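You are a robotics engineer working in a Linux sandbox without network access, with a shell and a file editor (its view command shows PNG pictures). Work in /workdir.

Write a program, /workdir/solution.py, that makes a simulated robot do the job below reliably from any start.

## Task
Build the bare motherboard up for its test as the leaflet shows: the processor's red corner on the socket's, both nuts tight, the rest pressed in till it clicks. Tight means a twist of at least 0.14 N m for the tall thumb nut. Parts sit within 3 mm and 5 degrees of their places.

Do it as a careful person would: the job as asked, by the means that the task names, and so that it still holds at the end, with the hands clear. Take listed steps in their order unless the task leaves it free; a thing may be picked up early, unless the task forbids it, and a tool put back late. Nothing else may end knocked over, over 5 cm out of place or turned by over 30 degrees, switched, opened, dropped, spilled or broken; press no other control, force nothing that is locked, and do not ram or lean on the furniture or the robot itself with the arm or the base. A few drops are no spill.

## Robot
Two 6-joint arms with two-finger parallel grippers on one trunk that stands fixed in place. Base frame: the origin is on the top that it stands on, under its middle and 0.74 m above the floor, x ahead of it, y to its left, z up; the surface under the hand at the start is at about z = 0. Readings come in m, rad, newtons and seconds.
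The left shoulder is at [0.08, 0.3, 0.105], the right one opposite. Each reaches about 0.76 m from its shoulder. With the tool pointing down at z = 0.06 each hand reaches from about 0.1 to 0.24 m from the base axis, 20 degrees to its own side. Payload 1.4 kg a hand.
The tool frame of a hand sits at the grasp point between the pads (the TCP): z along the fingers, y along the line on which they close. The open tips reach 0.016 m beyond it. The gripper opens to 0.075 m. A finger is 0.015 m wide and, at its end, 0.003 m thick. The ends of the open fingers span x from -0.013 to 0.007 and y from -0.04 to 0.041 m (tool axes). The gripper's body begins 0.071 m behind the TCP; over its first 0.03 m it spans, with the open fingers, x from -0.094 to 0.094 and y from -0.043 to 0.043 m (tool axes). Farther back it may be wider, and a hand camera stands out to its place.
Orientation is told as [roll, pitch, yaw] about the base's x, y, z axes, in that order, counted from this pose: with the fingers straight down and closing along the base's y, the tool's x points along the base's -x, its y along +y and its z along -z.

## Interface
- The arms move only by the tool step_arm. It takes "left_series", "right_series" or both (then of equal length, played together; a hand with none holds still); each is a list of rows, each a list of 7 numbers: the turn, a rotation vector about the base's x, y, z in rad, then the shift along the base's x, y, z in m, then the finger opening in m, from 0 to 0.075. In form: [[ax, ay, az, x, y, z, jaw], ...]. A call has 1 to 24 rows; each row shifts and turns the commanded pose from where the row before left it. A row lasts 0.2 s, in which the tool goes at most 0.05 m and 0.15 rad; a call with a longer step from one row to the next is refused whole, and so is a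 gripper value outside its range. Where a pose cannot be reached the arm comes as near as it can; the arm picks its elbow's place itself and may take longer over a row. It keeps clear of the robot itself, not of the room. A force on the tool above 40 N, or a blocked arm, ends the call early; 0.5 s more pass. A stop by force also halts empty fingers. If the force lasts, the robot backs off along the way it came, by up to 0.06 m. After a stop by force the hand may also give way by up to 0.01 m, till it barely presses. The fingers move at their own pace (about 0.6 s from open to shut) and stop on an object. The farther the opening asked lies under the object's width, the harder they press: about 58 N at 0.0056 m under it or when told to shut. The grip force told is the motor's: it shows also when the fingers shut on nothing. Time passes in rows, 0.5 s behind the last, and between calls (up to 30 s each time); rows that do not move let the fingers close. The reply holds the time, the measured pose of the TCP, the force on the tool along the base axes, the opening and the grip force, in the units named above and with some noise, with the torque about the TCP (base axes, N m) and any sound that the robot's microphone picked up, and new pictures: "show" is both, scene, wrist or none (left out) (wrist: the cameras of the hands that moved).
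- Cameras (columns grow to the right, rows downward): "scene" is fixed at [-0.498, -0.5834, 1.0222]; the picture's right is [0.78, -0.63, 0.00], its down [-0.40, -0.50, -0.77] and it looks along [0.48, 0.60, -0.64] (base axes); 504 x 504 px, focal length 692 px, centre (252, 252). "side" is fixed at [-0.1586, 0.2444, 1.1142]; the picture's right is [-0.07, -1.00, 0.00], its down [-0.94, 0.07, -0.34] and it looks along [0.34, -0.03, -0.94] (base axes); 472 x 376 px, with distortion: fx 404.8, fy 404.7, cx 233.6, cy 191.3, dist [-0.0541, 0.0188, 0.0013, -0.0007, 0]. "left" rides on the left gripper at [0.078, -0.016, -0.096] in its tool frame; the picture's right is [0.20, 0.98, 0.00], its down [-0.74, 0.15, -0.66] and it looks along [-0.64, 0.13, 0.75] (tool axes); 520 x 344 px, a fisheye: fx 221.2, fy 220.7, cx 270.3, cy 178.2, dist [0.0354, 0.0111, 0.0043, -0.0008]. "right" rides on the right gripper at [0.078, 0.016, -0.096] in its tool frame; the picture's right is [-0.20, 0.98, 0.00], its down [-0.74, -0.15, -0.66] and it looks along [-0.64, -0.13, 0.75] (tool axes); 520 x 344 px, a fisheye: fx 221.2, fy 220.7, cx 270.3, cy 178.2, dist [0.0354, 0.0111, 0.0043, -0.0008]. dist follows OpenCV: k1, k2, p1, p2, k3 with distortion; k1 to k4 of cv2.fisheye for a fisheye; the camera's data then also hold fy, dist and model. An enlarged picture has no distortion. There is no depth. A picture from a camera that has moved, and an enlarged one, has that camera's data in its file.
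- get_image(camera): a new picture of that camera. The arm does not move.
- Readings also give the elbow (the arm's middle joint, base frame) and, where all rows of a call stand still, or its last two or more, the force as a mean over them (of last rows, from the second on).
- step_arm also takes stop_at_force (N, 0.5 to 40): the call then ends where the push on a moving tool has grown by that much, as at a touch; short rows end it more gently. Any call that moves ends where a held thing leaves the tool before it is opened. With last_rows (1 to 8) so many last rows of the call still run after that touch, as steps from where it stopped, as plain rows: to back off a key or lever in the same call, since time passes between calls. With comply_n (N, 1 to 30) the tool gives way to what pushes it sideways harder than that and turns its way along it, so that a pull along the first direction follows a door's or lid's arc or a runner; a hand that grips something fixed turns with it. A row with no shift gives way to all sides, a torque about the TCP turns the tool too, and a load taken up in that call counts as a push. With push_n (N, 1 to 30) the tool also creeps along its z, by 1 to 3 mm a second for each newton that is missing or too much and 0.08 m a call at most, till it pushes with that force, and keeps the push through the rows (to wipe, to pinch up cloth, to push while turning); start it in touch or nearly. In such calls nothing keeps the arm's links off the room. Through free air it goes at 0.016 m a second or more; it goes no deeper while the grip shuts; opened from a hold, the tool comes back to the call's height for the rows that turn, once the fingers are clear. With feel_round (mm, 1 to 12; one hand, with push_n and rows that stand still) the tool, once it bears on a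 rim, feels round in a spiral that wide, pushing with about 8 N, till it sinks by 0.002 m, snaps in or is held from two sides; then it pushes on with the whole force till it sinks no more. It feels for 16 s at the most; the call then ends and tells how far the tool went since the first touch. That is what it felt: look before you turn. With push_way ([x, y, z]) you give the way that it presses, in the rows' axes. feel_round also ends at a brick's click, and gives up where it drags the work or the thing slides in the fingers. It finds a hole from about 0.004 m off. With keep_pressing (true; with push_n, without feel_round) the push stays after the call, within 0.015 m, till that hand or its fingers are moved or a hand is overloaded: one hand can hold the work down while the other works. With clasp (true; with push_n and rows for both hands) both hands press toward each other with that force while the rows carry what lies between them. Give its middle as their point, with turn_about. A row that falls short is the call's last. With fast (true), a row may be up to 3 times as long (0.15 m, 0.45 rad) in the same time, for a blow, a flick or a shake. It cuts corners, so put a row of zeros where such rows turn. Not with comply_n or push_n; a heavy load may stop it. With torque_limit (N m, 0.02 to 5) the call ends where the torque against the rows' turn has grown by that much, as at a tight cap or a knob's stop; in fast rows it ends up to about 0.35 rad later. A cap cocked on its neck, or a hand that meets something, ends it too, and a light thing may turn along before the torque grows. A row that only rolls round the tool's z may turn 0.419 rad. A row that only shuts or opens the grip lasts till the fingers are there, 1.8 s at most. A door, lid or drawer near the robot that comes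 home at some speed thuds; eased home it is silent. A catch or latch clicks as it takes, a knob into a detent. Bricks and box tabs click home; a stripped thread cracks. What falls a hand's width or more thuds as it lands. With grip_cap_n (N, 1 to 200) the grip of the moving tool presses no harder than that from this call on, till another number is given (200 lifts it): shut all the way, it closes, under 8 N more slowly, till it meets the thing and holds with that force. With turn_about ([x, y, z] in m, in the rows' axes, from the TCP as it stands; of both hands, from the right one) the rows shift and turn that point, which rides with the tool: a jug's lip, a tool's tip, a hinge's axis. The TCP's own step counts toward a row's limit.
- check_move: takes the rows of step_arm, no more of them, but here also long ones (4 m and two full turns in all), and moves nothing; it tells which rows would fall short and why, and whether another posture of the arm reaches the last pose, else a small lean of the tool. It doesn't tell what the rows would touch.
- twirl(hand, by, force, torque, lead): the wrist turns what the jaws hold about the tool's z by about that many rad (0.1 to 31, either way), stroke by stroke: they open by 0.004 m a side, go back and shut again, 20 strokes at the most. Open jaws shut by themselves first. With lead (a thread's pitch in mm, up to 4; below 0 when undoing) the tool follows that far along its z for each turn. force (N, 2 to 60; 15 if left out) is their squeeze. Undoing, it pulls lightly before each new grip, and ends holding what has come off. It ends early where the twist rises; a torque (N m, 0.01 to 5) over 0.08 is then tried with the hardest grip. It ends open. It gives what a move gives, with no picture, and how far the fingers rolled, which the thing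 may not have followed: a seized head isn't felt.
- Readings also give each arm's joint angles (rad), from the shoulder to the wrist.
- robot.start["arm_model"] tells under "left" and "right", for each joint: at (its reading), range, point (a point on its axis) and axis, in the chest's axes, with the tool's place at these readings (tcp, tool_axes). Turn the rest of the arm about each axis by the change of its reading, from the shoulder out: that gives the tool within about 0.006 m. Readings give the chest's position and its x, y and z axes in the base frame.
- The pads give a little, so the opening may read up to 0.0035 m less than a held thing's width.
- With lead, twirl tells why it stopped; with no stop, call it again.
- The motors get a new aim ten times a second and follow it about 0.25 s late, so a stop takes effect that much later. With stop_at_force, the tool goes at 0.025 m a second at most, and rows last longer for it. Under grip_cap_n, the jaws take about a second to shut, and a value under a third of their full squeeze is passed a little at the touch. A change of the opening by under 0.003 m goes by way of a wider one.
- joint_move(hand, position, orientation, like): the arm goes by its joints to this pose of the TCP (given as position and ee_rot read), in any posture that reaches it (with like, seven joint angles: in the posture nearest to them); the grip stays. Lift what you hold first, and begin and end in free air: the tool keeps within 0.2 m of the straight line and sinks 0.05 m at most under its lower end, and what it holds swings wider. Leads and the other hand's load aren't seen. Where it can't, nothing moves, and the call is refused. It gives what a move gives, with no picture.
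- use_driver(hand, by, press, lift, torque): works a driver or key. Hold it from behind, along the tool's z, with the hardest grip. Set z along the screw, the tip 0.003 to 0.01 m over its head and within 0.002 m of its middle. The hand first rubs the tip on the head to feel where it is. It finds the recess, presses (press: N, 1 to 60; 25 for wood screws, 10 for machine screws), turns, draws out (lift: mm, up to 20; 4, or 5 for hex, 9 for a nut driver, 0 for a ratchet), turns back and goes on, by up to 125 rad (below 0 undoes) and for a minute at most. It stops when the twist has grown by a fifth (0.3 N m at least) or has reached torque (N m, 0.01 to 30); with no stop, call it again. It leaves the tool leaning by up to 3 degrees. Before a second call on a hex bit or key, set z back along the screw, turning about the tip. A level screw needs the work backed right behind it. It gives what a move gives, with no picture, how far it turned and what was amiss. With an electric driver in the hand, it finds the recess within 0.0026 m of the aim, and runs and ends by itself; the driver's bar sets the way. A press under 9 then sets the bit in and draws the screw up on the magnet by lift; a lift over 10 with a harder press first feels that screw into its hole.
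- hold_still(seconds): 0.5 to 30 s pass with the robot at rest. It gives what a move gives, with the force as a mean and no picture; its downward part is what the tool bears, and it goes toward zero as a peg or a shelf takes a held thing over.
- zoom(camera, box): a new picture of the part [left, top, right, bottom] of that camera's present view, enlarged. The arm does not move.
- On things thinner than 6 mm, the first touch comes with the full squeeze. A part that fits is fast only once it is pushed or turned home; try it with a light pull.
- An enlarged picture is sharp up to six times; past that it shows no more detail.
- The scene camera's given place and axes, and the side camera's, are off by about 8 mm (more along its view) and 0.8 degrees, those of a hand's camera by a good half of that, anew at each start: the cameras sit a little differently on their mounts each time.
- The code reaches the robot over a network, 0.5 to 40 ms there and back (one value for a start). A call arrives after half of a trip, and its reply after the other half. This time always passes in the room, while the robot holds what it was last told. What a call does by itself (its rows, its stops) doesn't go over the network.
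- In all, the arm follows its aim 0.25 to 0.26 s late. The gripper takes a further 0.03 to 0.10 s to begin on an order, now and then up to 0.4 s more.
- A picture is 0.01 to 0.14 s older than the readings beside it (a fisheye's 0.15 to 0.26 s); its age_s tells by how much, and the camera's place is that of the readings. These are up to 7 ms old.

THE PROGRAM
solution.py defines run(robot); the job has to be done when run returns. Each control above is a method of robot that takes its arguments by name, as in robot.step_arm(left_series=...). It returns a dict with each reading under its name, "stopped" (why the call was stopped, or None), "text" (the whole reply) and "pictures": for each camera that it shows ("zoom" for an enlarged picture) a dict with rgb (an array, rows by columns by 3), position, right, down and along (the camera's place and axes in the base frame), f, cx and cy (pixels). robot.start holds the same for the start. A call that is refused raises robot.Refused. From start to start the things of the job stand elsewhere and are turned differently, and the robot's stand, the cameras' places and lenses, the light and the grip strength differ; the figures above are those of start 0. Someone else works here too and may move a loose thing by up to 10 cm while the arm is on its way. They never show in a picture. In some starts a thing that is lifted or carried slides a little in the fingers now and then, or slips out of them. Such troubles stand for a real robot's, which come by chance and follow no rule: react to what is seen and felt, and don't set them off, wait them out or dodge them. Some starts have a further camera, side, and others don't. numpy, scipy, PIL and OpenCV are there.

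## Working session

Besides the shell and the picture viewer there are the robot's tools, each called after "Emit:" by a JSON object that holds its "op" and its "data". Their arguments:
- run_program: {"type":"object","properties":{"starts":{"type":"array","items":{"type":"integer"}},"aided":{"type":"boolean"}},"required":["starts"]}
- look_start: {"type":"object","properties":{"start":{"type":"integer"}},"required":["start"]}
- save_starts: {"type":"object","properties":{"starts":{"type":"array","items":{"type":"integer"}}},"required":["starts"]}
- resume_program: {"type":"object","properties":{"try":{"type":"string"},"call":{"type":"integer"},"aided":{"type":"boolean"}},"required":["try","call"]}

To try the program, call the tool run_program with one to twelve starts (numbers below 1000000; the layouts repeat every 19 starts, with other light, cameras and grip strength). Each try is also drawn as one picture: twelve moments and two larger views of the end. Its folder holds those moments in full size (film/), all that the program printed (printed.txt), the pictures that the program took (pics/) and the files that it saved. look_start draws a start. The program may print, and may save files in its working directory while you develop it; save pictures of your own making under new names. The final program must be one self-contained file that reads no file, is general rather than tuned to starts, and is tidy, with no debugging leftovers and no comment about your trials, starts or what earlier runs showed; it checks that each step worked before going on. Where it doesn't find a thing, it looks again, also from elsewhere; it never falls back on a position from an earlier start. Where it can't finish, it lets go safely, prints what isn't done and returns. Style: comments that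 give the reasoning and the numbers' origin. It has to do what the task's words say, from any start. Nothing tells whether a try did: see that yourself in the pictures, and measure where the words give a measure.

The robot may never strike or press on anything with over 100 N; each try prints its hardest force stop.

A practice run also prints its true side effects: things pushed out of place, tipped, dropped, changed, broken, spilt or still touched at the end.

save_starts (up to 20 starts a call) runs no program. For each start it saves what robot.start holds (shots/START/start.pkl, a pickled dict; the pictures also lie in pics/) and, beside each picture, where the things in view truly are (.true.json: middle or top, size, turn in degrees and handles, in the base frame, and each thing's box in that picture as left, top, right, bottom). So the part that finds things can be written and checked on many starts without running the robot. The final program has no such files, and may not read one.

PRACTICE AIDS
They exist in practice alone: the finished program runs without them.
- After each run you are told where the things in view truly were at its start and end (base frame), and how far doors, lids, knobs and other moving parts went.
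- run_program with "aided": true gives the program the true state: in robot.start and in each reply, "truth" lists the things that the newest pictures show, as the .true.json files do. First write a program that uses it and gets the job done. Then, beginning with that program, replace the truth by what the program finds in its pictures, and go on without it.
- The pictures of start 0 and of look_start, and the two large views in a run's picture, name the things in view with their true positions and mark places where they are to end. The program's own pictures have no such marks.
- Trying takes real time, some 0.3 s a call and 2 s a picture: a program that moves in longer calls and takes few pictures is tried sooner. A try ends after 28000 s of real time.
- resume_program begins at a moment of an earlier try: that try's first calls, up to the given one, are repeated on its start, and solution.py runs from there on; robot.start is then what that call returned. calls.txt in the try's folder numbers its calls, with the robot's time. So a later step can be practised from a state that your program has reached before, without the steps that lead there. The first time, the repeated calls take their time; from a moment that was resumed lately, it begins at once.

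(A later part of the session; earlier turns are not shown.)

```bash
cd /workdir; cat src/j_arm.py src/k_bench.py
```

```text
from i_search import *


# ---------------------------------------------------------------------------------------------
# Moving an arm and looking with its camera
# ---------------------------------------------------------------------------------------------

class Trouble(Exception):
    """A step did not work. What was in hand is made safe, and the step is begun anew."""


class Arm:
    """An arm of the bench.

    `aim` and `read` are its commanded and read tool poses in the base frame, `tool` the true one
    in the world. `load` is the thing in its fingers and `hold` that thing's pose in the tool."""

    # Drawn back and high, out of the way of the cameras and of the other arm.
    RESTING = np.array([0, -0.45, 1.5, 1.35, 0, 0])
    # About how far (m) a radian of each joint moves the farthest part of the hand.
    LEVERS = np.array([0.45, 0.45, 0.35, 0.25, 0.2, 0.14])
    # The joints' stiffness (N m per rad), from the torques read while pressing.
    STIFFNESS = np.array([80, 80, 80, 10, 10, 10])
    # What the calibration leaves unexplained, at the tool.
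    WOBBLE = spread(0.002, 0.4 * MM)

    def __init__(self, bench, side):
        start = bench.robot.start
        self.bench, self.side, self.lens = bench, side, start['pictures'][side]
        self.linkage = Linkage(start['arm_model'][side], np.array(start['chest position']))
        eye = inv(read_pose(start, side)) @ camera_pose(self.lens)
        self.calibration = Calibration(self.linkage, eye)
        self.q, self.came = self.linkage.solve(read_pose(start, side))[0], 0.0
        self.note(start)
        self.aim, self.jaw, self.adrift = self.read, self.opening, False
        self.load = self.hold = None

    def note(self, reply):
        self.read, self.opening = read_pose(reply, self.side), reply[self.side + '_opening']
        self.twist = reply[self.side + '_torque'][2]
        q = self.linkage.solve(self.read)[0]
        self.came = np.clip(self.came + (q[0] - self.q[0]) / 0.003, -1, 1)
        self.q, self.tool = q, self.calibration.tool(q, self.came)

    def skeleton(self, q):
        """The tool's pose, and shoulder, elbow, the forearm's two ends and the swing motor's."""
        true, base = q + self.calibration.joint_errors(q), self.calibration.base()
        tool, points, axes = self.linkage.chain(true)
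        shoulder, elbow, pitch, wrist = (points[..., k, :] for k in (1, 2, 3, 4))
        crook = elbow + 0.06 * np.cross(unit(pitch - elbow), axes[..., 2, :])
        joints = np.stack([shoulder, elbow, crook, pitch, wrist - 0.065 * axes[..., 4, :], wrist], -2)
        return base @ tool @ self.calibration.hand(), apply(base, joints)

    def bodies(self):
        """The arm as something that is in the way."""
        joints = self.skeleton(self.q)[1]
        links = [(shape, pose(joints[k], facing(joints[k + 1] - joints[k])))
                 for k, shape in ((0, LINK), (2, LINK), (4, MOTOR))]
        return hand_bodies(self.tool, self.opening) + links

    def clearance(self, q, opening, bodies, most=10 * MM, loaded=False):
        """The least distance of the arm in these postures from the bodies and from itself."""
        tool, joints = self.skeleton(q)
        hand, links = hand_centres(tool, opening), LINK_BALLS @ joints
        centres, radii = [hand, links], [HAND_RADII, np.full(len(LINK_BALLS), LINK_RADIUS)]
        if loaded and self.load:
            centres.append(apply(tool @ self.hold, self.load.shape.edge_points[:150]))
            radii.append(np.zeros(centres[-1].shape[-2]))
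        own = norm(hand[..., OUTER_BALLS, None, :] - links[..., None, :7, :]) - LINK_RADIUS
        own = (own.min(-1) - HAND_RADII[OUTER_BALLS]).min(-1)
        return np.minimum(own, clearance(np.concatenate(centres, -2), np.concatenate(radii), bodies, most))

    def play(self, aims, **options):
        """Sends these aims as rows, with the fingers told to be at `jaw`."""
        aims = np.array([self.aim, *aims])
        rows = [[*map(float, step), float(np.clip(self.jaw, 0, WIDEST))]
                for step in step_between(aims[:-1], aims[1:])]
        for first in range(0, len(rows), 24):
            options[self.side + '_series'] = rows[first:first + 24]
            reply = self.bench.call('step_arm', **options)
            if reply['stopped']:
                self.aim, self.adrift = self.read, True
                raise Trouble(reply['stopped'])
        self.aim = aims[-1]

    def renew_aim(self):
        """Rows only add to the commanded pose, and a stop leaves it in doubt. A joint move to where
        the hand already is states it outright."""
        reply = self.bench.call('hold_still', seconds=0.5)
        self.aim = self.read
        try:
            self.bench.call('joint_move', hand=self.side, position=list(reply[self.side + '_position']),
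                            orientation=list(reply[self.side + '_ee_rot']),
                            like=list(reply[self.side + '_joint angles']))
        except self.bench.robot.Refused:
            return
        self.adrift = False

    def follow(self, postures):
        """Goes through postures by straight joint moves, in rows a tenth short of their limits."""
        aims = []
        for start, end in zip([self.linkage.solve(self.aim)[0], *postures], postures):
            for count in itertools.count(1):
                tools = self.linkage.tool(np.linspace(start, end, count + 1))
                shift, turn = gap_between(tools[:-1], tools[1:])
                if shift.max() < 0.045 and turn.max() < 0.135:
                    break
            # A short last row lets the lagging arm catch up before it turns a corner.
            aims += [*tools[1:-1], self.linkage.tool(end + (start - end) * 0.2 / count), tools[-1]]
        self.play(aims)

    def slide(self, aim, pace=15 * MM, rest=0):
        """Moves the aim along a straight line at this pace a row, and rests there for some rows."""
        step = step_between(self.aim, aim)
        count = int(max(norm(step[3:]) / pace, norm(step[:3]) / 0.1)) + 1
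        self.play([*nudged(self.aim, np.outer(np.arange(count) + 1, step / count))] + [aim] * rest)

    def route(self, goal, margin):
        """Postures that lead to the goal this far clear of everything, or less near tight ends.

        Two trees of straight moves grow from the ends, toward random postures, till they meet."""
        bodies, ends = self.bench.bodies(self) + self.bench.unseen, np.array([self.q, goal])
        opening = self.opening if self.load else max(self.opening, self.jaw)
        tight = self.clearance(ends, opening, bodies, margin, True) - 1 * MM

        def advance(a, b):
            q = np.linspace(a, b, int(np.abs(a - b) @ self.LEVERS / margin) + 2)
            wanted = np.minimum((tight + 0.1 * norm((q[:, None] - ends) * self.LEVERS)).min(1), margin)
            for first in range(0, len(q), 12):
                free = self.clearance(q[first:first + 12], opening, bodies, margin, True) >= wanted[first:first + 12]
                if not free.all():
                    return q[max(first + np.argmin(free) - 2, 0)]
            return b

        if advance(self.q, goal) is goal:
            return [goal]
        random, trees = self.bench.random, [[[self.q]], [[goal]]]
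        for tree in trees:
            lifted, room = self.calibration.posture(shifted(self.calibration.tool(tree[0][0]), 0.05 * Z))
            tree += [tree[0] + [advance(tree[0][0], lifted)]] if room > 0.02 else []
        for wild in np.linspace(0.2, 1.2, 100):
            via = self.q + random.uniform(-0.1, 1.1) * (goal - self.q)
            via[1:5] += random.uniform(0.1, 2.5 * wild) * (self.RESTING - via)[1:5] / (1 + wild)
            via = np.clip(via + random.normal(size=6) * 0.3 * wild ** 2,
                          self.linkage.low + 0.1, self.linkage.high - 0.1)
            for tree in trees:
                nearest = min(tree, key=lambda path: norm((path[-1] - via) * self.LEVERS) * random.uniform(1, 2))
                tree.append(nearest + [advance(nearest[-1], via)])
            if all(tree[-1][-1] is via for tree in trees):
                path, short = trees[0][-1] + trees[1][-1][-2::-1], [0]
                while short[-1] < len(path) - 1:
                    short.append(next(k for k in range(len(path) - 1, 0, -1)
                                      if k == short[-1] + 1 or advance(path[short[-1]], path[k]) is path[k]))
                return [path[k] for k in short[1:]]
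        return None

    def travel(self, goal):
        """Goes to a posture by a free way. Friction leaves a joint up to 0.03 rad short."""
        for allowed in (0.02, 0.05, 0.05):
            if np.abs(goal - self.q).max() > allowed:
                way = self.route(goal, 15 * MM) or self.route(goal, 7 * MM)
                if not way:
                    raise Trouble('the %s arm finds no free way' % self.side)
                self.follow(way)
                if self.adrift or np.abs(goal - self.q).max() > 0.05:
                    self.bench.log('AGAIN', (goal - self.q) * 1e3)
                    self.renew_aim()
        if np.abs(goal - self.q).max() > 0.1:
            raise Trouble('the %s arm did not get where it was sent' % self.side)

    def posture(self, tool):
        q, room = self.calibration.posture(tool)
        if room < -0.05:
            raise Trouble('out of the %s arm\'s reach' % self.side)
        return q

    def glide(self, tool, pace=15 * MM):
        """A straight move to a near pose."""
        self.slide(self.linkage.tool(self.posture(tool)), pace)

    def settle(self, tool, point=TIP * Z, within=(0.6 * MM,) * 3, angle=0.008):
        """Glides to a pose and corrects until a point of the tool is that near along the world's axes.

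        The joints stick and slip by some thousandths of a radian, so each correction is a new
        throw; the demands ease a little with each."""
        self.glide(tool, 8 * MM)
        wanted = self.aim
        for tries in range(20):
            miss = (apply(tool, point) - apply(self.tool, point)) / within
            if max(norm(miss[:2]), abs(miss[2]), gap_between(self.tool, tool)[1] / angle) < 1 + tries / 10:
                return
            here = self.linkage.tool(self.calibration.posture(self.tool)[0])
            self.slide(nudged(self.aim, step_between(here, wanted)))
            if gap_between(self.aim, wanted)[0] > 10 * MM:
                break
        raise Trouble('the %s hand is held off its place' % self.side)

    def leaning(self, tool, point, force):
        """The aim with which a point of the tool, held at this pose, presses with this force alone.

        The wrist is far softer than the rest, so an aim that is merely too deep would tip the hand."""
        q = self.posture(tool)
        read, points, axes = self.linkage.chain(q)
        torques = force @ np.cross(axes, apply(read, point) - points).T
        return self.linkage.tool(q + torques / self.STIFFNESS)

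    def set_jaw(self, jaw, **options):
        self.jaw = jaw
        self.play([self.aim] * 2, **options)

    def view(self, points, *sought):
        """An enlarged picture that takes in these points."""
        self.bench.wait()
        camera = self.tool @ self.calibration.eye
        local = apply(inv(camera), points)
        flat = np.clip(local[:, :2] / np.maximum(local[:, 2:], 0.01), -1.1, 1.1)
        corners = np.array(list(itertools.product(*zip(flat.min(0), flat.max(0)))))
        angle = np.arctan(norm(corners))[:, None]
        bent = unit(corners) * angle * (1 + self.lens['dist'][0] * angle ** 2) * self.lens['f']
        # The enlarged picture spans the box's corners, so the innermost of them bound the box.
        left, top, right, bottom = bent[:2, 0].max(), bent[::2, 1].max(), bent[2:, 0].min(), bent[1::2, 1].min()
        picture = self.bench.zoom(self.side, np.array([left, top]), np.array([right, bottom]))
        doubt = (self.calibration.camera_covariance(self.q, self.came)
                 + carried(self.WOBBLE, camera[:3, 3] - self.tool[:3, 3]))
        blockers = self.bench.bodies(self, *sought) + hand_bodies(self.tool, self.opening)[:2]
        return View(picture, camera, doubt, blockers)

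    def viewpoint(self, points, distance, earlier=(), sought=()):
        """The best posture from which to see these points, and its cost.

        Best is near to the present posture, about that far off, unlike the earlier eyes, and not
        from straight above, where flat faces glare."""
        random, count, target = self.bench.random, 4000, points.mean(0)
        out = target - apply(self.bench.base, self.linkage.foot)
        angles = random.normal(size=(3, count, 1)) * [[[0.5]], [[0.4]], [[1.3]]]
        turns = (rot(Z * np.arctan2(out[1], out[0])) @ rot(Y * (angles[0] - 0.25)) @ rot(X * angles[1])
                 @ rot(Z * angles[2]) @ np.diag([-1.0, 1, -1]))
        # The camera sees past its own fingertips from 0.25 rad above its axis on.
        rays = unit(random.uniform((-0.3, -0.65, 1), (0.3, -0.4, 1), (count, 3)))
        far = np.exp(random.uniform(-0.4, 1.1, count) * random.random(count))
        ahead = apply(self.calibration.eye, rays * (distance * far)[:, None])
        tools = pose(target - np.einsum('nij,nj->ni', turns, ahead), turns)
        q, room = self.calibration.posture(tools)
        eyes = apply(tools, self.calibration.eye[:3, 3])
        ways = unit(eyes - target)
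        costs = (1.5 * norm((q - self.q) * self.LEVERS) + 2 * np.abs(np.log(far))
                 + 4 * (np.arcsin(ways[:, 2]) - 55 * DEG) ** 2 + np.where(room > 0.1, 0, np.inf))
        for eye in earlier:
            costs += 2 * np.exp(-(norm(ways - unit(eye - target)) / 0.5) ** 2)
        best = np.argsort(costs)[:min(np.isfinite(costs).sum(), 150)]
        bodies = self.bench.bodies(self) + self.bench.unseen
        gaps = self.clearance(q[best], max(self.opening, self.jaw), bodies, 20 * MM, True)
        best = best[gaps >= 20 * MM][:20]
        if not len(best):
            return None, np.inf
        blockers = self.bench.bodies(self, *sought)
        costs = costs[best] + [4 * hidden(points, eye, blockers).mean() for eye in eyes[best]]
        return q[best[np.argmin(costs)]], costs.min()

    def learn_from(self, view, tries=40):
        """Fits the board in a view. Gives its pose there, and improves the calibration by it."""
        seen, left, quality = fit_edges(view, BOARD, np.eye(4), carried(view.doubt, -view.eye), tries, 700)
        if quality < 0.45:
            return None
        camera = inv(seen) @ view.camera
        doubt = carried(left, view.eye) + carried(self.WOBBLE, view.eye - self.tool[:3, 3])
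        self.calibration.sights.append((self.q, self.came, camera, whitener(doubt)))
        self.calibration.learn()
        self.tool = self.calibration.tool(self.q, self.came)
        return self.tool @ self.calibration.eye @ inv(camera)

    def find_fingers(self):
        """Sets the camera's place on the hand by a look at the fingers, wide and nearly shut."""
        eye = self.calibration.eye
        views = []
        for jaw in (WIDEST, 20 * MM):
            self.set_jaw(jaw)
            shape = hand_bodies(self.tool, self.opening)[0][0]
            view = self.view(apply(self.tool, around(shape.corners[shape.corners[:, 2] > -0.02], 10 * MM)))
            view.camera, view.blockers = eye, [(PALM, np.eye(4))]
            views.append((view, shape))
        frame, doubt = np.eye(4), carried(spread(0.003, 5 * MM), -eye[:3, 3])
        for view, shape in views:
            frame, doubt, quality = fit_edges(view, shape, frame, 2 * doubt, 300)
        if quality > 0.4:
            self.calibration.eye = inv(frame) @ eye
        return quality > 0.4
from j_arm import *


# ---------------------------------------------------------------------------------------------
# The bench: the robot, and what is known of the things on the table
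# ---------------------------------------------------------------------------------------------

class Thing:
    """One part: its pose and that pose's covariance where known, and its seat once it is fitted."""

    def __init__(self, kind):
        self.kind, self.shape, self.name = kind, kind.shape, kind.name
        self.pose = self.doubt = self.seat = None

    def points(self, reach=0.0):
        return around(apply(self.pose, self.shape.edge_points[:40]), reach)


class Bench:
    def __init__(self, robot):
        self.robot, self.random = robot, np.random.default_rng(0)
        self.arms = [Arm(self, side) for side in ('left', 'right')]
        self.things = [Thing(kind) for kind in KINDS for _ in kind.seats]
        self.base, self.still, self.clicks = np.eye(4), True, 0
        self.unseen = [(UNSEEN, np.eye(4))]

    def set_base(self, base):
        self.base = base
        for arm in self.arms:
            arm.calibration.told_base = base
            arm.tool = arm.calibration.tool(arm.q)

    def other(self, arm):
        return self.arms[arm is self.arms[0]]

    def call(self, control, **arguments):
        reply = getattr(self.robot, control)(**arguments)
        for arm in self.arms:
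            arm.note(reply)
            if arm.load:
                arm.load.pose = arm.tool @ arm.hold
        self.still = control == 'hold_still'
        self.clicks += bool(re.search('heard:.*(snap|click)', reply['text']))
        return reply

    def wait(self):
        """A hand's picture is a quarter of a second old, so the arm must have stood that long."""
        if not self.still:
            self.call('hold_still', seconds=0.5)

    def zoom(self, camera, first, last):
        """The enlarged picture between two corners, in pixels from the camera's centre."""
        lens = self.robot.start['pictures'][camera]
        centre, size = np.array([lens['cx'], lens['cy']]), np.array(lens['rgb'].shape[1::-1])
        half = np.clip((last - first) / 2, size[0] / 16, size / 2)
        middle = np.clip(centre + (first + last) / 2, half, size - half)
        box = [int(edge) for edge in np.r_[middle - half, middle + half]]
        return self.robot.zoom(camera=camera, box=box)['pictures']['zoom']

    def bodies(self, *without):
        """The (shape, pose) of everything known, but for these things, and these arms with their loads."""
        without += tuple(arm.load for arm in self.arms if arm in without)
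        bodies = STATION + [(MAST, self.base)]
        for arm in self.arms:
            bodies.append((FOOT, self.base @ pose(arm.linkage.foot)))
            bodies += [] if arm in without else arm.bodies()
        return bodies + [(thing.shape, thing.pose) for thing in self.things
                         if thing.pose is not None and thing not in without]

    def calibrate(self, arm):
        """Looks at the board from one side after another, till the arm's errors are known."""
        corners, eyes = BOARD.edge_points[:60], []
        for _ in range(14):
            q = arm.viewpoint(corners, 0.23, eyes)[0]
            if q is None:
                continue
            arm.travel(q)
            view = arm.view(corners)
            eyes.append(view.eye)
            arm.learn_from(view, 40 if len(arm.calibration.sights) > 2 else 300)
            if len(arm.calibration.sights) >= 8:
                return
        raise Trouble('the %s hand does not see the board well' % arm.side)

    def survey(self, arm, places):
        """Views in which each of these places shows from two sides, at a millimetre a pixel."""
        wanted, views, shown = np.ones(len(places)), [], []
        patches = norm(places[:, None] - places) < 0.13
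        while (patches @ wanted).max(initial=0) > 3:
            gains = patches @ wanted
            patch = patches[np.argmax(np.sqrt(gains) - 10 * norm(places - arm.tool[:3, 3]) - 99 * (gains <= 3))]
            patch = patch & (wanted > 0.1 * wanted[patch].max())
            earlier = [view.eye for view, mask in zip(views, shown) if mask[patch].mean() > 0.3]
            q = arm.viewpoint(places[patch], 0.27, earlier)[0]
            wanted[patch] *= 0.6
            if q is None:
                continue
            arm.travel(q)
            view = arm.view(around(places[patch], 0.08))
            mask = (view.holds(view.pixels(places), 20) & ~view.blocked(places)
                    & (norm(places - view.eye) < 1.3 * MM * view.f))
            wanted[mask] *= np.where(patch, 0.33, 0.2)[mask]
            views.append(view)
            shown.append(mask)
            self.log('survey', arm.side, patch.sum(), mask.sum(), view.f, view=view)
        self.log('covered', np.bincount(np.sum(shown, 0)) if shown else 0)
        return views

    def places(self, arm):
        """Points over the free table that are nearer to this arm than to the other."""
        places = np.array(list(itertools.product(np.arange(-270, 241, 30), np.arange(-420, 461, 30), [20]))) * MM
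        fixed = [body for body in self.bodies(*self.arms) if body[0] in (SURROUNDINGS, MAST, FOOT)]
        places = places[clearance(places[:, None], 0.0, fixed) > 0]
        places[(np.abs(places[:, :2]) < BOARD.half[:2]).all(1), 2] += PCB_TOP * MM
        own, other = (norm(places - apply(self.base, a.linkage.foot)) for a in (arm, self.other(arm)))
        return places[own < other]
```

```bash
cd /workdir; cat src/l_plan.py src/m_handle.py; cat dev/exp2.py
```

```text
from k_bench import *


# ---------------------------------------------------------------------------------------------
# Planning the grips that take a part from where it lies to its seat. Costs stand for risk: about
# 0.5 for a good grip, about 1 for a millimetre of clearance, 2.5 for a change of grip.
# ---------------------------------------------------------------------------------------------

STANDOFF = 30 * MM  # a hand comes and goes this far along its fingers
SLACK = 5 * MM      # and is opened this much wider than its grip
REGRIP = 2.5


def backed(tool, by=STANDOFF):
    return tool @ pose(-by * Z)


def gap_cost(gap):
    return np.where(gap > -0.2 * MM, 1.5 / (np.maximum(gap / MM, -0.2) + 0.5), np.inf)


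def room_cost(room):
    return np.where(room > 0.04, 0.05 / np.maximum(room, 0.04), np.inf)


def reach_costs(bench, thing, frame, lift):
    """For each arm and grip, the cost of getting the hand to the part at this pose, and both away."""
    tools, widths, _ = thing.kind.grips
    costs = np.full((2, len(tools)), np.inf)
    downward = np.flatnonzero((frame @ tools)[:, 2, 2] < -0.4)
    at = frame @ tools[downward]
    way = np.stack([backed(at, by) for by in (0, 0.3 * STANDOFF, 0.6 * STANDOFF, STANDOFF)]
                   + [shifted(at, lift * Z)], 1)
    for arm, row in zip(bench.arms, costs):
        q, room = arm.calibration.posture(way)
        within = room.min(1) > 0.04
        if within.any():
            grips = downward[within]
            bodies = bench.bodies(thing, *bench.arms)
            gaps = arm.clearance(q[within], widths[grips, None] + SLACK, bodies, 8 * MM).min(1)
            row[grips] = gap_cost(gaps) + room_cost(room[within].min(1)) + 1 + at[within, 2, 2]
    return costs


@lru_cache(None)
def sharing_costs(kind):
    """For each two grips, the cost of having both hands on the part at once."""
    tools, widths, _ = kind.grips
    centres = hand_centres(tools, widths + SLACK)
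    # Only the fingers are placed to the millimetre; the rest of the hands keep farther apart.
    radii = HAND_RADII + np.clip(-0.15 * HAND_BALLS[:, 2], 0, 12 * MM)
    gaps = np.full((len(tools),) * 2, -1.0)
    for k, (tool, width) in enumerate(zip(tools, widths)):
        apart = np.flatnonzero(tools[:k, :3, 2] @ tool[:3, 2] < 0.55)
        if len(apart):
            gaps[k, apart] = clearance(centres[apart], radii, hand_bodies(tool, width + SLACK), 8 * MM)
    return 2 * gap_cost(np.maximum(gaps, gaps.T) - 0.5 * MM)


def meeting_pose(bench, thing, grips):
    """A pose of the part in the air at which the left and the right hand can take these grips."""
    tools, widths, _ = thing.kind.grips
    random, count = bench.random, 4000
    places = apply(bench.base, random.uniform((0.17, -0.1, 0.13), (0.38, 0.1, 0.33), (count, 3)))
    frames = pose(places, Rotation.random(count, random).as_matrix()) @ pose(-thing.shape.middle)
    rooms = np.ones(count)
    for arm, grip in zip(bench.arms, grips):
        for by in (0, 1.5 * STANDOFF):
            rooms = np.minimum(rooms, arm.calibration.posture(backed(frames @ tools[grip], by))[1])
            frames, rooms = frames[rooms > 0.12], rooms[rooms > 0.12]
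    bodies = bench.bodies(thing, *bench.arms)
    for frame in frames[np.argsort(-rooms)[:30]]:
        if all(arm.clearance(arm.posture(backed(frame @ tools[grip], by)), widths[grip], bodies, 25 * MM) >= 25 * MM
               for arm, grip in zip(bench.arms, grips) for by in (0, 1.5 * STANDOFF)):
            return frame
    return None


def free_spots(bench, thing):
    """Level places on the mat or the table with room for the part and the fingers."""
    spots = np.array(list(itertools.product(np.arange(-220, 130, 15), np.arange(-310, 311, 15), [0]))) * MM
    reach = norm(thing.shape.half[:2]) + 8 * MM
    outside = (np.abs(spots - MAT.middle) - MAT.half)[:, :2].max(1)
    spots[outside < 0, 2] = MAT_TOP * MM
    spots = spots[np.abs(outside) > reach]
    bodies = [body for body in bench.bodies(thing, *bench.arms) if body[0] not in (MAT, TABLE)]
    return spots[clearance(spots[:, None] + 10 * MM * Z, reach, bodies, 12 * MM) >= 12 * MM]


def resting_poses(bench, thing):
    """Where the part may be stood upright for a new grip: between the arms, or in front of one."""
    spots = free_spots(bench, thing)
    if not thing.kind.stands or not len(spots):
        return []
    wanted = apply(bench.base, np.array([(0.22, 0, 0), (0.25, 0.15, 0), (0.25, -0.15, 0)]))
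    spots = spots[np.unique(norm(spots - wanted[:, None]).argmin(1))]
    return [pose(spot, rot(Z * yaw)) for spot in spots for yaw in np.arange(8) * np.pi / 4]


def plan_grips(bench, thing, seat, shunned):
    """The cheapest chain of (how, arm, grip, the part's pose) that ends in the seat.

    It begins with the grip of the hand that holds the part, if one does. `shunned` adds a cost to
    each arm's grips that have gone wrong before."""
    kind = thing.kind
    tools, _, own = kind.grips
    own = own + shunned
    holder = next((arm for arm in bench.arms if arm.load is thing), None)
    if holder:
        first = np.full(own.shape, np.inf)
        shift, turn = gap_between(tools, inv(holder.hold))
        first[bench.arms.index(holder), np.argmin(shift + 0.03 * turn)] = 0
    else:
        first = reach_costs(bench, thing, thing.pose, STANDOFF)
    goals = pose(seat) @ kind.turns
    lasts = np.array([reach_costs(bench, thing, shifted(goal, kind.drop * Z), kind.entry + 15 * MM)
                      for goal in goals])
    # A part goes in best from straight above its middle.
    lasts += 3 * (1 + tools[:, 2, 2]) + norm(apply(tools, 0.7 * TIP * Z)[:, :2]) / 0.04
    direct = (first + own + lasts.min(0)).min() < 2 * REGRIP
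    rests = [] if direct else resting_poses(bench, thing)
    resting = np.array([reach_costs(bench, thing, rest, STANDOFF) for rest in rests] + [np.inf * np.ones_like(own)])
    sharing = np.full((len(tools),) * 2, np.inf) if direct else sharing_costs(kind).copy()
    meetings = {}
    for _ in range(60):
        # ahead[k] is the cost from each grip on, with k changes of grip at the most.
        ahead = [own + lasts.min(0)]
        for _ in range(3):
            handed = np.array([(sharing + ahead[-1][1]).min(1), (sharing.T + ahead[-1][0]).min(1)])
            rested = (resting + (resting + ahead[-1]).min((1, 2), keepdims=True)).min(0)
            ahead.append(np.minimum(ahead[0], own + REGRIP + np.minimum(handed, rested)))
        total = first + ahead.pop()
        if not np.isfinite(total.min()):
            break
        side, grip = np.unravel_index(np.argmin(total), total.shape)
        chain = [('hold' if holder else 'pick', bench.arms[side], grip, thing.pose)]
        while ahead and chain[-1][3] is not None:
            later = ahead.pop()
            handed = (sharing.T if side else sharing)[grip] + later[1 - side]
            rested = resting[:, side, grip, None, None] + resting + later
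            if lasts[:, side, grip].min() <= REGRIP + min(handed.min(), rested.min()):
                break
            if rested.min() < handed.min():
                rest, side, grip = np.unravel_index(np.argmin(rested), rested.shape)
                chain.append(('rest', bench.arms[side], grip, rests[rest]))
                continue
            pair = (np.argmin(handed), grip) if side else (grip, np.argmin(handed))
            if pair not in meetings:
                meetings[pair] = meeting_pose(bench, thing, pair)
            if meetings[pair] is None:
                left, right = (gap_between(tools, tools[k])[1] < 0.1 for k in pair)
                sharing[np.ix_(left, right)] = np.inf
            side, grip = 1 - side, pair[1 - side]
            chain.append(('hand', bench.arms[side], grip, meetings[pair]))
        if chain[-1][3] is not None:
            bench.plan_cost = total.min()
            return chain + [('seat', bench.arms[side], grip, goals[np.argmin(lasts[:, side, grip])])]
    raise Trouble('no grip takes it to its seat')
from l_plan import *


# ---------------------------------------------------------------------------------------------
# Handling
# ---------------------------------------------------------------------------------------------

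def in_tool_axes(tool, turn, shift, origin):
    """A pose covariance from spreads about and along the tool's axes, at its pads."""
    doubt = carried(spread(np.array(turn), np.array(shift) * MM), turn=tool[:3, :3])
    return carried(doubt, origin[:3, 3] - apply(tool, 0.7 * TIP * Z))


def check_hold(arm):
    """Measures how the load sits in the fingers. They centre it and set its turn about their own
    length, but it may have slid or swung between them."""
    thing = arm.load
    arm.bench.wait()
    if arm.opening < arm.width - max(1 * MM, 0.2 * arm.width):
        arm.load = None
        raise Trouble('it has slipped out of the fingers')
    view = arm.view(thing.points(10 * MM), thing)
    guess = arm.tool @ arm.grasp
    fits = [fit_edges(view, thing.shape, guess, in_tool_axes(arm.tool, turn, shift, guess), tries)
            for turn, shift, tries in (((0.01, 0.015, 0.005), (0.8, 0.25, 0.6), 30), ((0.03, 0.15, 0.01), (4, 0.3, 4), 200))]
    slid = int(fits[1][2] > fits[0][2] + 0.06)
    frame, doubt, quality = fits[slid]
    arm.bench.log('hold', thing.name, [round(f[2], 2) for f in fits], step_between(arm.grasp, inv(arm.tool) @ frame) / MM, view=view, thing=(thing.shape, frame))
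    if quality < 0.3:
        raise Trouble('it does not sit in the fingers as it should')
    thing.pose, arm.hold = frame, inv(arm.tool) @ frame
    arm.grasp = arm.hold if slid else arm.grasp


def overlap(shape, tool):
    """How far a hand must back off from a grip till its fingers are past the part."""
    x, _, z = apply(inv(tool), shape.edge_points).T
    return np.max(np.interp(x / MM, (-55, -9, 10, 40), (-43, 16, 16, -43)) * MM - z)


def take(arm, thing, grip):
    """Comes to the thing, looks at it once more from there, and shuts the fingers on it."""
    tool, width = thing.kind.grips[0][grip], thing.kind.grips[1][grip]
    arm.jaw = width + SLACK
    arm.travel(arm.posture(backed(thing.pose @ tool)))
    view = arm.view(thing.points(10 * MM), thing)
    doubt = thing.doubt + carried(view.doubt, thing.pose[:3, 3] - view.eye)
    seen, _, quality = fit_edges(view, thing.shape, thing.pose, doubt)
    arm.bench.log('take', thing.name, round(quality, 2), step_between(thing.pose, seen) / MM, view=view, thing=(thing.shape, seen))
    if quality < 0.35:
        raise Trouble('it is no longer where it was seen')
    target = seen @ tool
    arm.settle(backed(target, min(overlap(thing.shape, tool) + 6 * MM, STANDOFF)), within=(1.2 * MM,) * 3, angle=0.015)
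    arm.settle(target, within=(0.9 * MM, 0.9 * MM, 0.6 * MM), angle=0.015)
    # Shutting centres the part and squares it to the pads; the rest of the miss stays.
    miss = step_between(pose(TIP * Z), inv(target) @ arm.tool @ pose(TIP * Z)) * [1, 1, 0, 1, 0, 1]
    arm.set_jaw(0)
    arm.bench.log('shut', arm.opening / MM, width / MM, miss / MM)
    if abs(arm.opening + 1 * MM - width) > 3 * MM or arm.opening < 0.2 * MM:
        raise Trouble('the fingers did not shut on it')
    arm.load, arm.width = thing, arm.opening
    arm.hold = arm.grasp = inv(backed(tool @ nudged(pose(TIP * Z), miss), TIP))


def let_go(arm):
    arm.set_jaw(arm.width + SLACK + 1 * MM)
    arm.load = None
    arm.glide(backed(arm.tool))


def pick(arm, thing, grip):
    take(arm, thing, grip)
    arm.glide(shifted(arm.tool, STANDOFF * Z), 6 * MM)
    check_hold(arm)


def hand_over(giver, taker, thing, grip, frame):
    giver.travel(giver.posture(frame @ inv(giver.hold)))
    check_hold(giver)
    camera = giver.tool @ giver.calibration.eye
    thing.doubt = (carried(giver.calibration.camera_covariance(giver.q, giver.came), thing.pose[:3, 3] - camera[:3, 3])
                   + spread(0.01, 1 * MM))
    take(taker, thing, grip)
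    let_go(giver)
    check_hold(taker)


def hover(arm, goal):
    """Brings the load to just over its seat. Gives the seat's pose as this arm has it there."""
    thing, entry = arm.load, arm.load.kind.entry
    arm.travel(arm.posture(shifted(goal, (entry + 15 * MM) * Z) @ inv(arm.hold)))
    board = arm.learn_from(arm.view(around(goal[:3, 3], 0.09)))
    arm.bench.log('board', None if board is None else step_between(goal, board @ goal) / MM)
    thing.pose = arm.tool @ arm.hold
    goal = goal if board is None else board @ goal
    check_hold(arm)
    for above, within in ((7 * MM, (1 * MM, 1 * MM, 3 * MM)), (2.5 * MM, (0.5 * MM, 0.5 * MM, 1.2 * MM))):
        arm.settle(shifted(goal, (entry + above) * Z) @ inv(arm.hold), arm.hold[:3, 3], within)
    return goal
import os; os.environ['OMP_NUM_THREADS']='1'
from exp1 import *
def begin(robot,st):
    b=Bench(robot); b.log=robot.log; b.set_base(pose(-board_at(st)+[.015,-.015,0])); L,R=b.arms
    R.slide(nudged(R.aim,[0,-.35,0,0,0,.11]),.03); L.slide(shifted(L.aim,.02*Z))
    for a in (R,L):
        a.travel(np.r_[a.q[0]*.5,Arm.RESTING[1:]]); e=a.calibration.eye; ok=a.find_fingers(); b.log('fingers',a.side,ok,step_between(e,a.calibration.eye)/MM)
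    for a in (L,R):
        b.calibrate(a); c=a.calibration
        b.log('cal',len(c.sights),np.abs([step_between(c.camera(q,k)@inv(C),np.eye(4)) for q,k,C,_ in c.sights]).mean(0)/MM)
        b.survey(a,b.places(a))
        a.travel(Arm.RESTING)
    r0=R.read; b.log('before',step_between(R.aim,R.read)/MM); R.renew_aim(); b.log('renew',R.adrift,step_between(r0,R.read)/MM); R.play([R.aim]*2); b.log('renew',step_between(r0,R.read)/MM)
    b.unseen=[]
    return b
def tr(b,name):
    return [((np.array(x['centre'])-board_at(b.st)-NAMES[name].shape.middle)/MM,x['yaw'],x['tilt']) for x in b.robot.truth if x['name']==name]
def tighten(b,a,th,goal,most):
    up=pose((0,0,(37-8+16)*MM),np.diag([-1.,1,-1]))
    def span(a):
        yaws=np.arange(0,6.28,.05); q,room=a.calibration.posture(goal@turned(np.outer(yaws,Z))@up); mid=yaws[np.argmin(np.abs(q[:,5]))]
        yaws=mid+np.arange(-1.75,1.76,.125); q,room=a.calibration.posture(shifted(goal,.015*Z)@turned(np.outer(yaws,Z))@up)
        runs=[r[room[r]>.03] for r in np.split(np.arange(len(yaws)),np.flatnonzero(room<=.03))]; r=max(runs,key=len); return yaws[r][::-1],room[r].sum()
    rise=max(th.pose[2,3]-goal[2,3],0)
    def tools(r): return shifted(goal,r*Z)@turned(np.outer(yaws,Z))@up
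    def aims(r): return a.linkage.tool(a.calibration.posture(tools(r))[0])
    a.set_jaw(.028); a.load=None; a.glide(backed(a.tool,.018))
    v=a.view(th.points(.012),th); G,_,qq=fit_edges(v,th.shape,shifted(goal,rise*Z),spread(.05,.002),100); b.log('nut on',qq,step_between(goal,G)/MM,tr(b,'tall thumb nut'),view=v,thing=(th.shape,G))
    a=max(b.arms,key=lambda a:span(a)[1]); yaws=span(a)[0]; b.log('yaws',a.side,len(yaws)); b.other(a).travel(Arm.RESTING); a.jaw=.028
    a.travel(a.posture(tools(rise+.02)[0])); a.settle(tools(rise+.012)[0],within=(1.5*MM,)*3,angle=.02); hard=0
    for s in range(14):
        a.settle(tools(rise)[0],within=(1.2*MM,)*3,angle=.02); a.set_jaw(0,grip_cap_n=10); out=[]
        A=aims(rise-.003)
        for k in range(1,len(A),7):
            a.play(A[k:k+7]); r=b.robot.last; out.append((a.twist*1e3,step_between(a.aim,a.read)[2]*1e3,(a.tool[2,3]-tools(0)[0,2,3])*1e3))
        rise=max(a.tool[2,3]-tools(0)[0,2,3],0); out=np.array(out); g=r[a.side+'_grasp_force']
        a.set_jaw(.028)
        v=a.view(th.points(.012),th); G,_,qq=fit_edges(v,th.shape,shifted(goal,rise*Z),spread(.03,.002),100)
        b.log('stroke',s,'tq',out[:,0],'lag',out[:,1],'z',out[:,2],'g',g,'seen',qq,step_between(goal,G)[[0,1,5]]/MM,tr(b,'tall thumb nut'),view=v,thing=(th.shape,G))
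        a.play(aims(rise+.005)[::-1])
        hard+=out[-1,0]>130
        if hard>=2: break
    dump((b,th,goal),'ck_%d_tight.pkl'%b.robot.n)
    a.settle(tools(0)[0],within=(1.2*MM,)*3,angle=.02); a.set_jaw(0,grip_cap_n=200); out=[]; T0=tools(0)[0]
    for k in range(1,25):
        a.glide(nudged(T0,[0,0,-.015*k,0,0,0])); out.append((a.twist*1e3,step_between(T0,a.tool)[2]*1e3))
        if a.twist>most: break
    b.log('final',np.array(out).T)
    a.glide(a.tool); a.set_jaw(.028); a.glide(backed(a.tool))
def do(b,th,t,seat):
    inspect(b,th,t); K=th.kind; sh=np.zeros((2,len(K.grips[0])))
    if K is FRAME and b.st%2==0: sh+=5*(apply(K.grips[0],TIP*Z)[:,2]>.003)
    chain=plan_grips(b,th,seat,sh)
    b.log('plan',b.plan_cost,[(h,a.side,int(g)) for h,a,g,f in chain])
    for how,a,g,F in chain:
        if how!='hand': 
            if not b.other(a).load: b.other(a).travel(Arm.RESTING)
        if how=='pick': pick(a,th,g)
        if how=='pick' and K is FRAME:
            dump((b,th,chain),'ck_%d_frame.pkl'%b.robot.n); b.call('hold_still',seconds=6); check_hold(a)
        if how=='hand': hand_over(b.other(a),a,th,g,F)
        if how=='rest':
            h=[x for x in b.arms if x.load][0]; h.travel(h.posture(shifted(F,.02*Z)@inv(h.hold))); h.settle(shifted(F,.003*Z)@inv(h.hold),within=(2*MM,2*MM,MM)); h.glide(shifted(h.tool,-.004*Z),2*MM); let_go(h); th.pose=F; th.doubt=spread(.02,.002)
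            if h is not a: h.travel(Arm.RESTING)
            pick(a,th,g)
        if how=='seat':
            goal=hover(a,F); where(b,a,goal,'hover'); dump((b,th,goal),'ck_%d_hover.pkl'%b.robot.n)
            pt=a.hold[:3,3]; n0=b.clicks
            def level(): return shifted(goal,max(th.pose[2,3]-goal[2,3],-3*MM)*Z)@inv(a.hold)
            a.slide(shifted(a.aim,-min(K.entry+4*MM,9*MM)*Z),2.5*MM); where(b,a,goal,'down')
            if K.entry>.01 and th.pose[2,3]-goal[2,3]<K.entry-.003: a.slide(shifted(a.aim,-(K.entry-K.drop-5*MM)*Z),2.5*MM); where(b,a,goal,'down2')
            a.slide(a.leaning(level(),pt,-3*Z),4*MM); where(b,a,goal,'3N')
            a.play(a.leaning(level(),pt,np.array([(1.2*np.cos(x),1.2*np.sin(x),-2.5) for x in np.arange(8)*np.pi/3]+[(0,0,-3)]))); where(b,a,goal,'wiggle')
            if K is NUT:
                a.glide(level()); tighten(b,a,th,goal,1.5 if b.st%3==0 and seat[1]<0 else .35)
            else:
                if K in (FAN,) or (K in (COOLER,PROCESSOR) and b.st%2):
                  for f in (8,14,20):
                    a.slide(a.leaning(level(),pt,-f*Z),10*MM,2); where(b,a,goal,'push%d'%f)
                    if b.clicks>n0: break
                a.glide(level()); let_go(a)
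            th.pose=F; v=a.view(th.points(.012),th); G,_,q=fit_edges(v,th.shape,goal,spread(.03,.002),100)
            b.log('seated?',q,step_between(goal,G)/MM,tr(b,t['name']),view=v,thing=(th.shape,G))
def run(robot):
    st=int(os.getcwd().split('start')[-1].split('_')[0]); robot=Rec(robot)
    b=begin(robot,st%19); b.st=st%19; T=[t for t in truth(st%19) if t['name'] in NAMES]; todo=[]
    for th in b.things:
        t=next((t for t in T if NAMES[t['name']] is th.kind),None)
        if t is None: continue
        T=[x for x in T if x is not t]; R=hyps(t)[0][0]; th.pose=pose(t['at']-R@th.shape.middle,R)
        if th.kind in (PROCESSOR,FRAME,COOLER,NUT,FAN): todo.append((th,t,th.kind.seats[sum(x[0].kind is th.kind for x in todo)]))
    b.todo=todo
    while b.todo:
        dump(b,'ck_%d.pkl'%robot.n); th,t,seat=b.todo.pop(0)
        try: do(b,th,t,seat)
        except Trouble as e:
            b.log('TROUBLE',e); return
```

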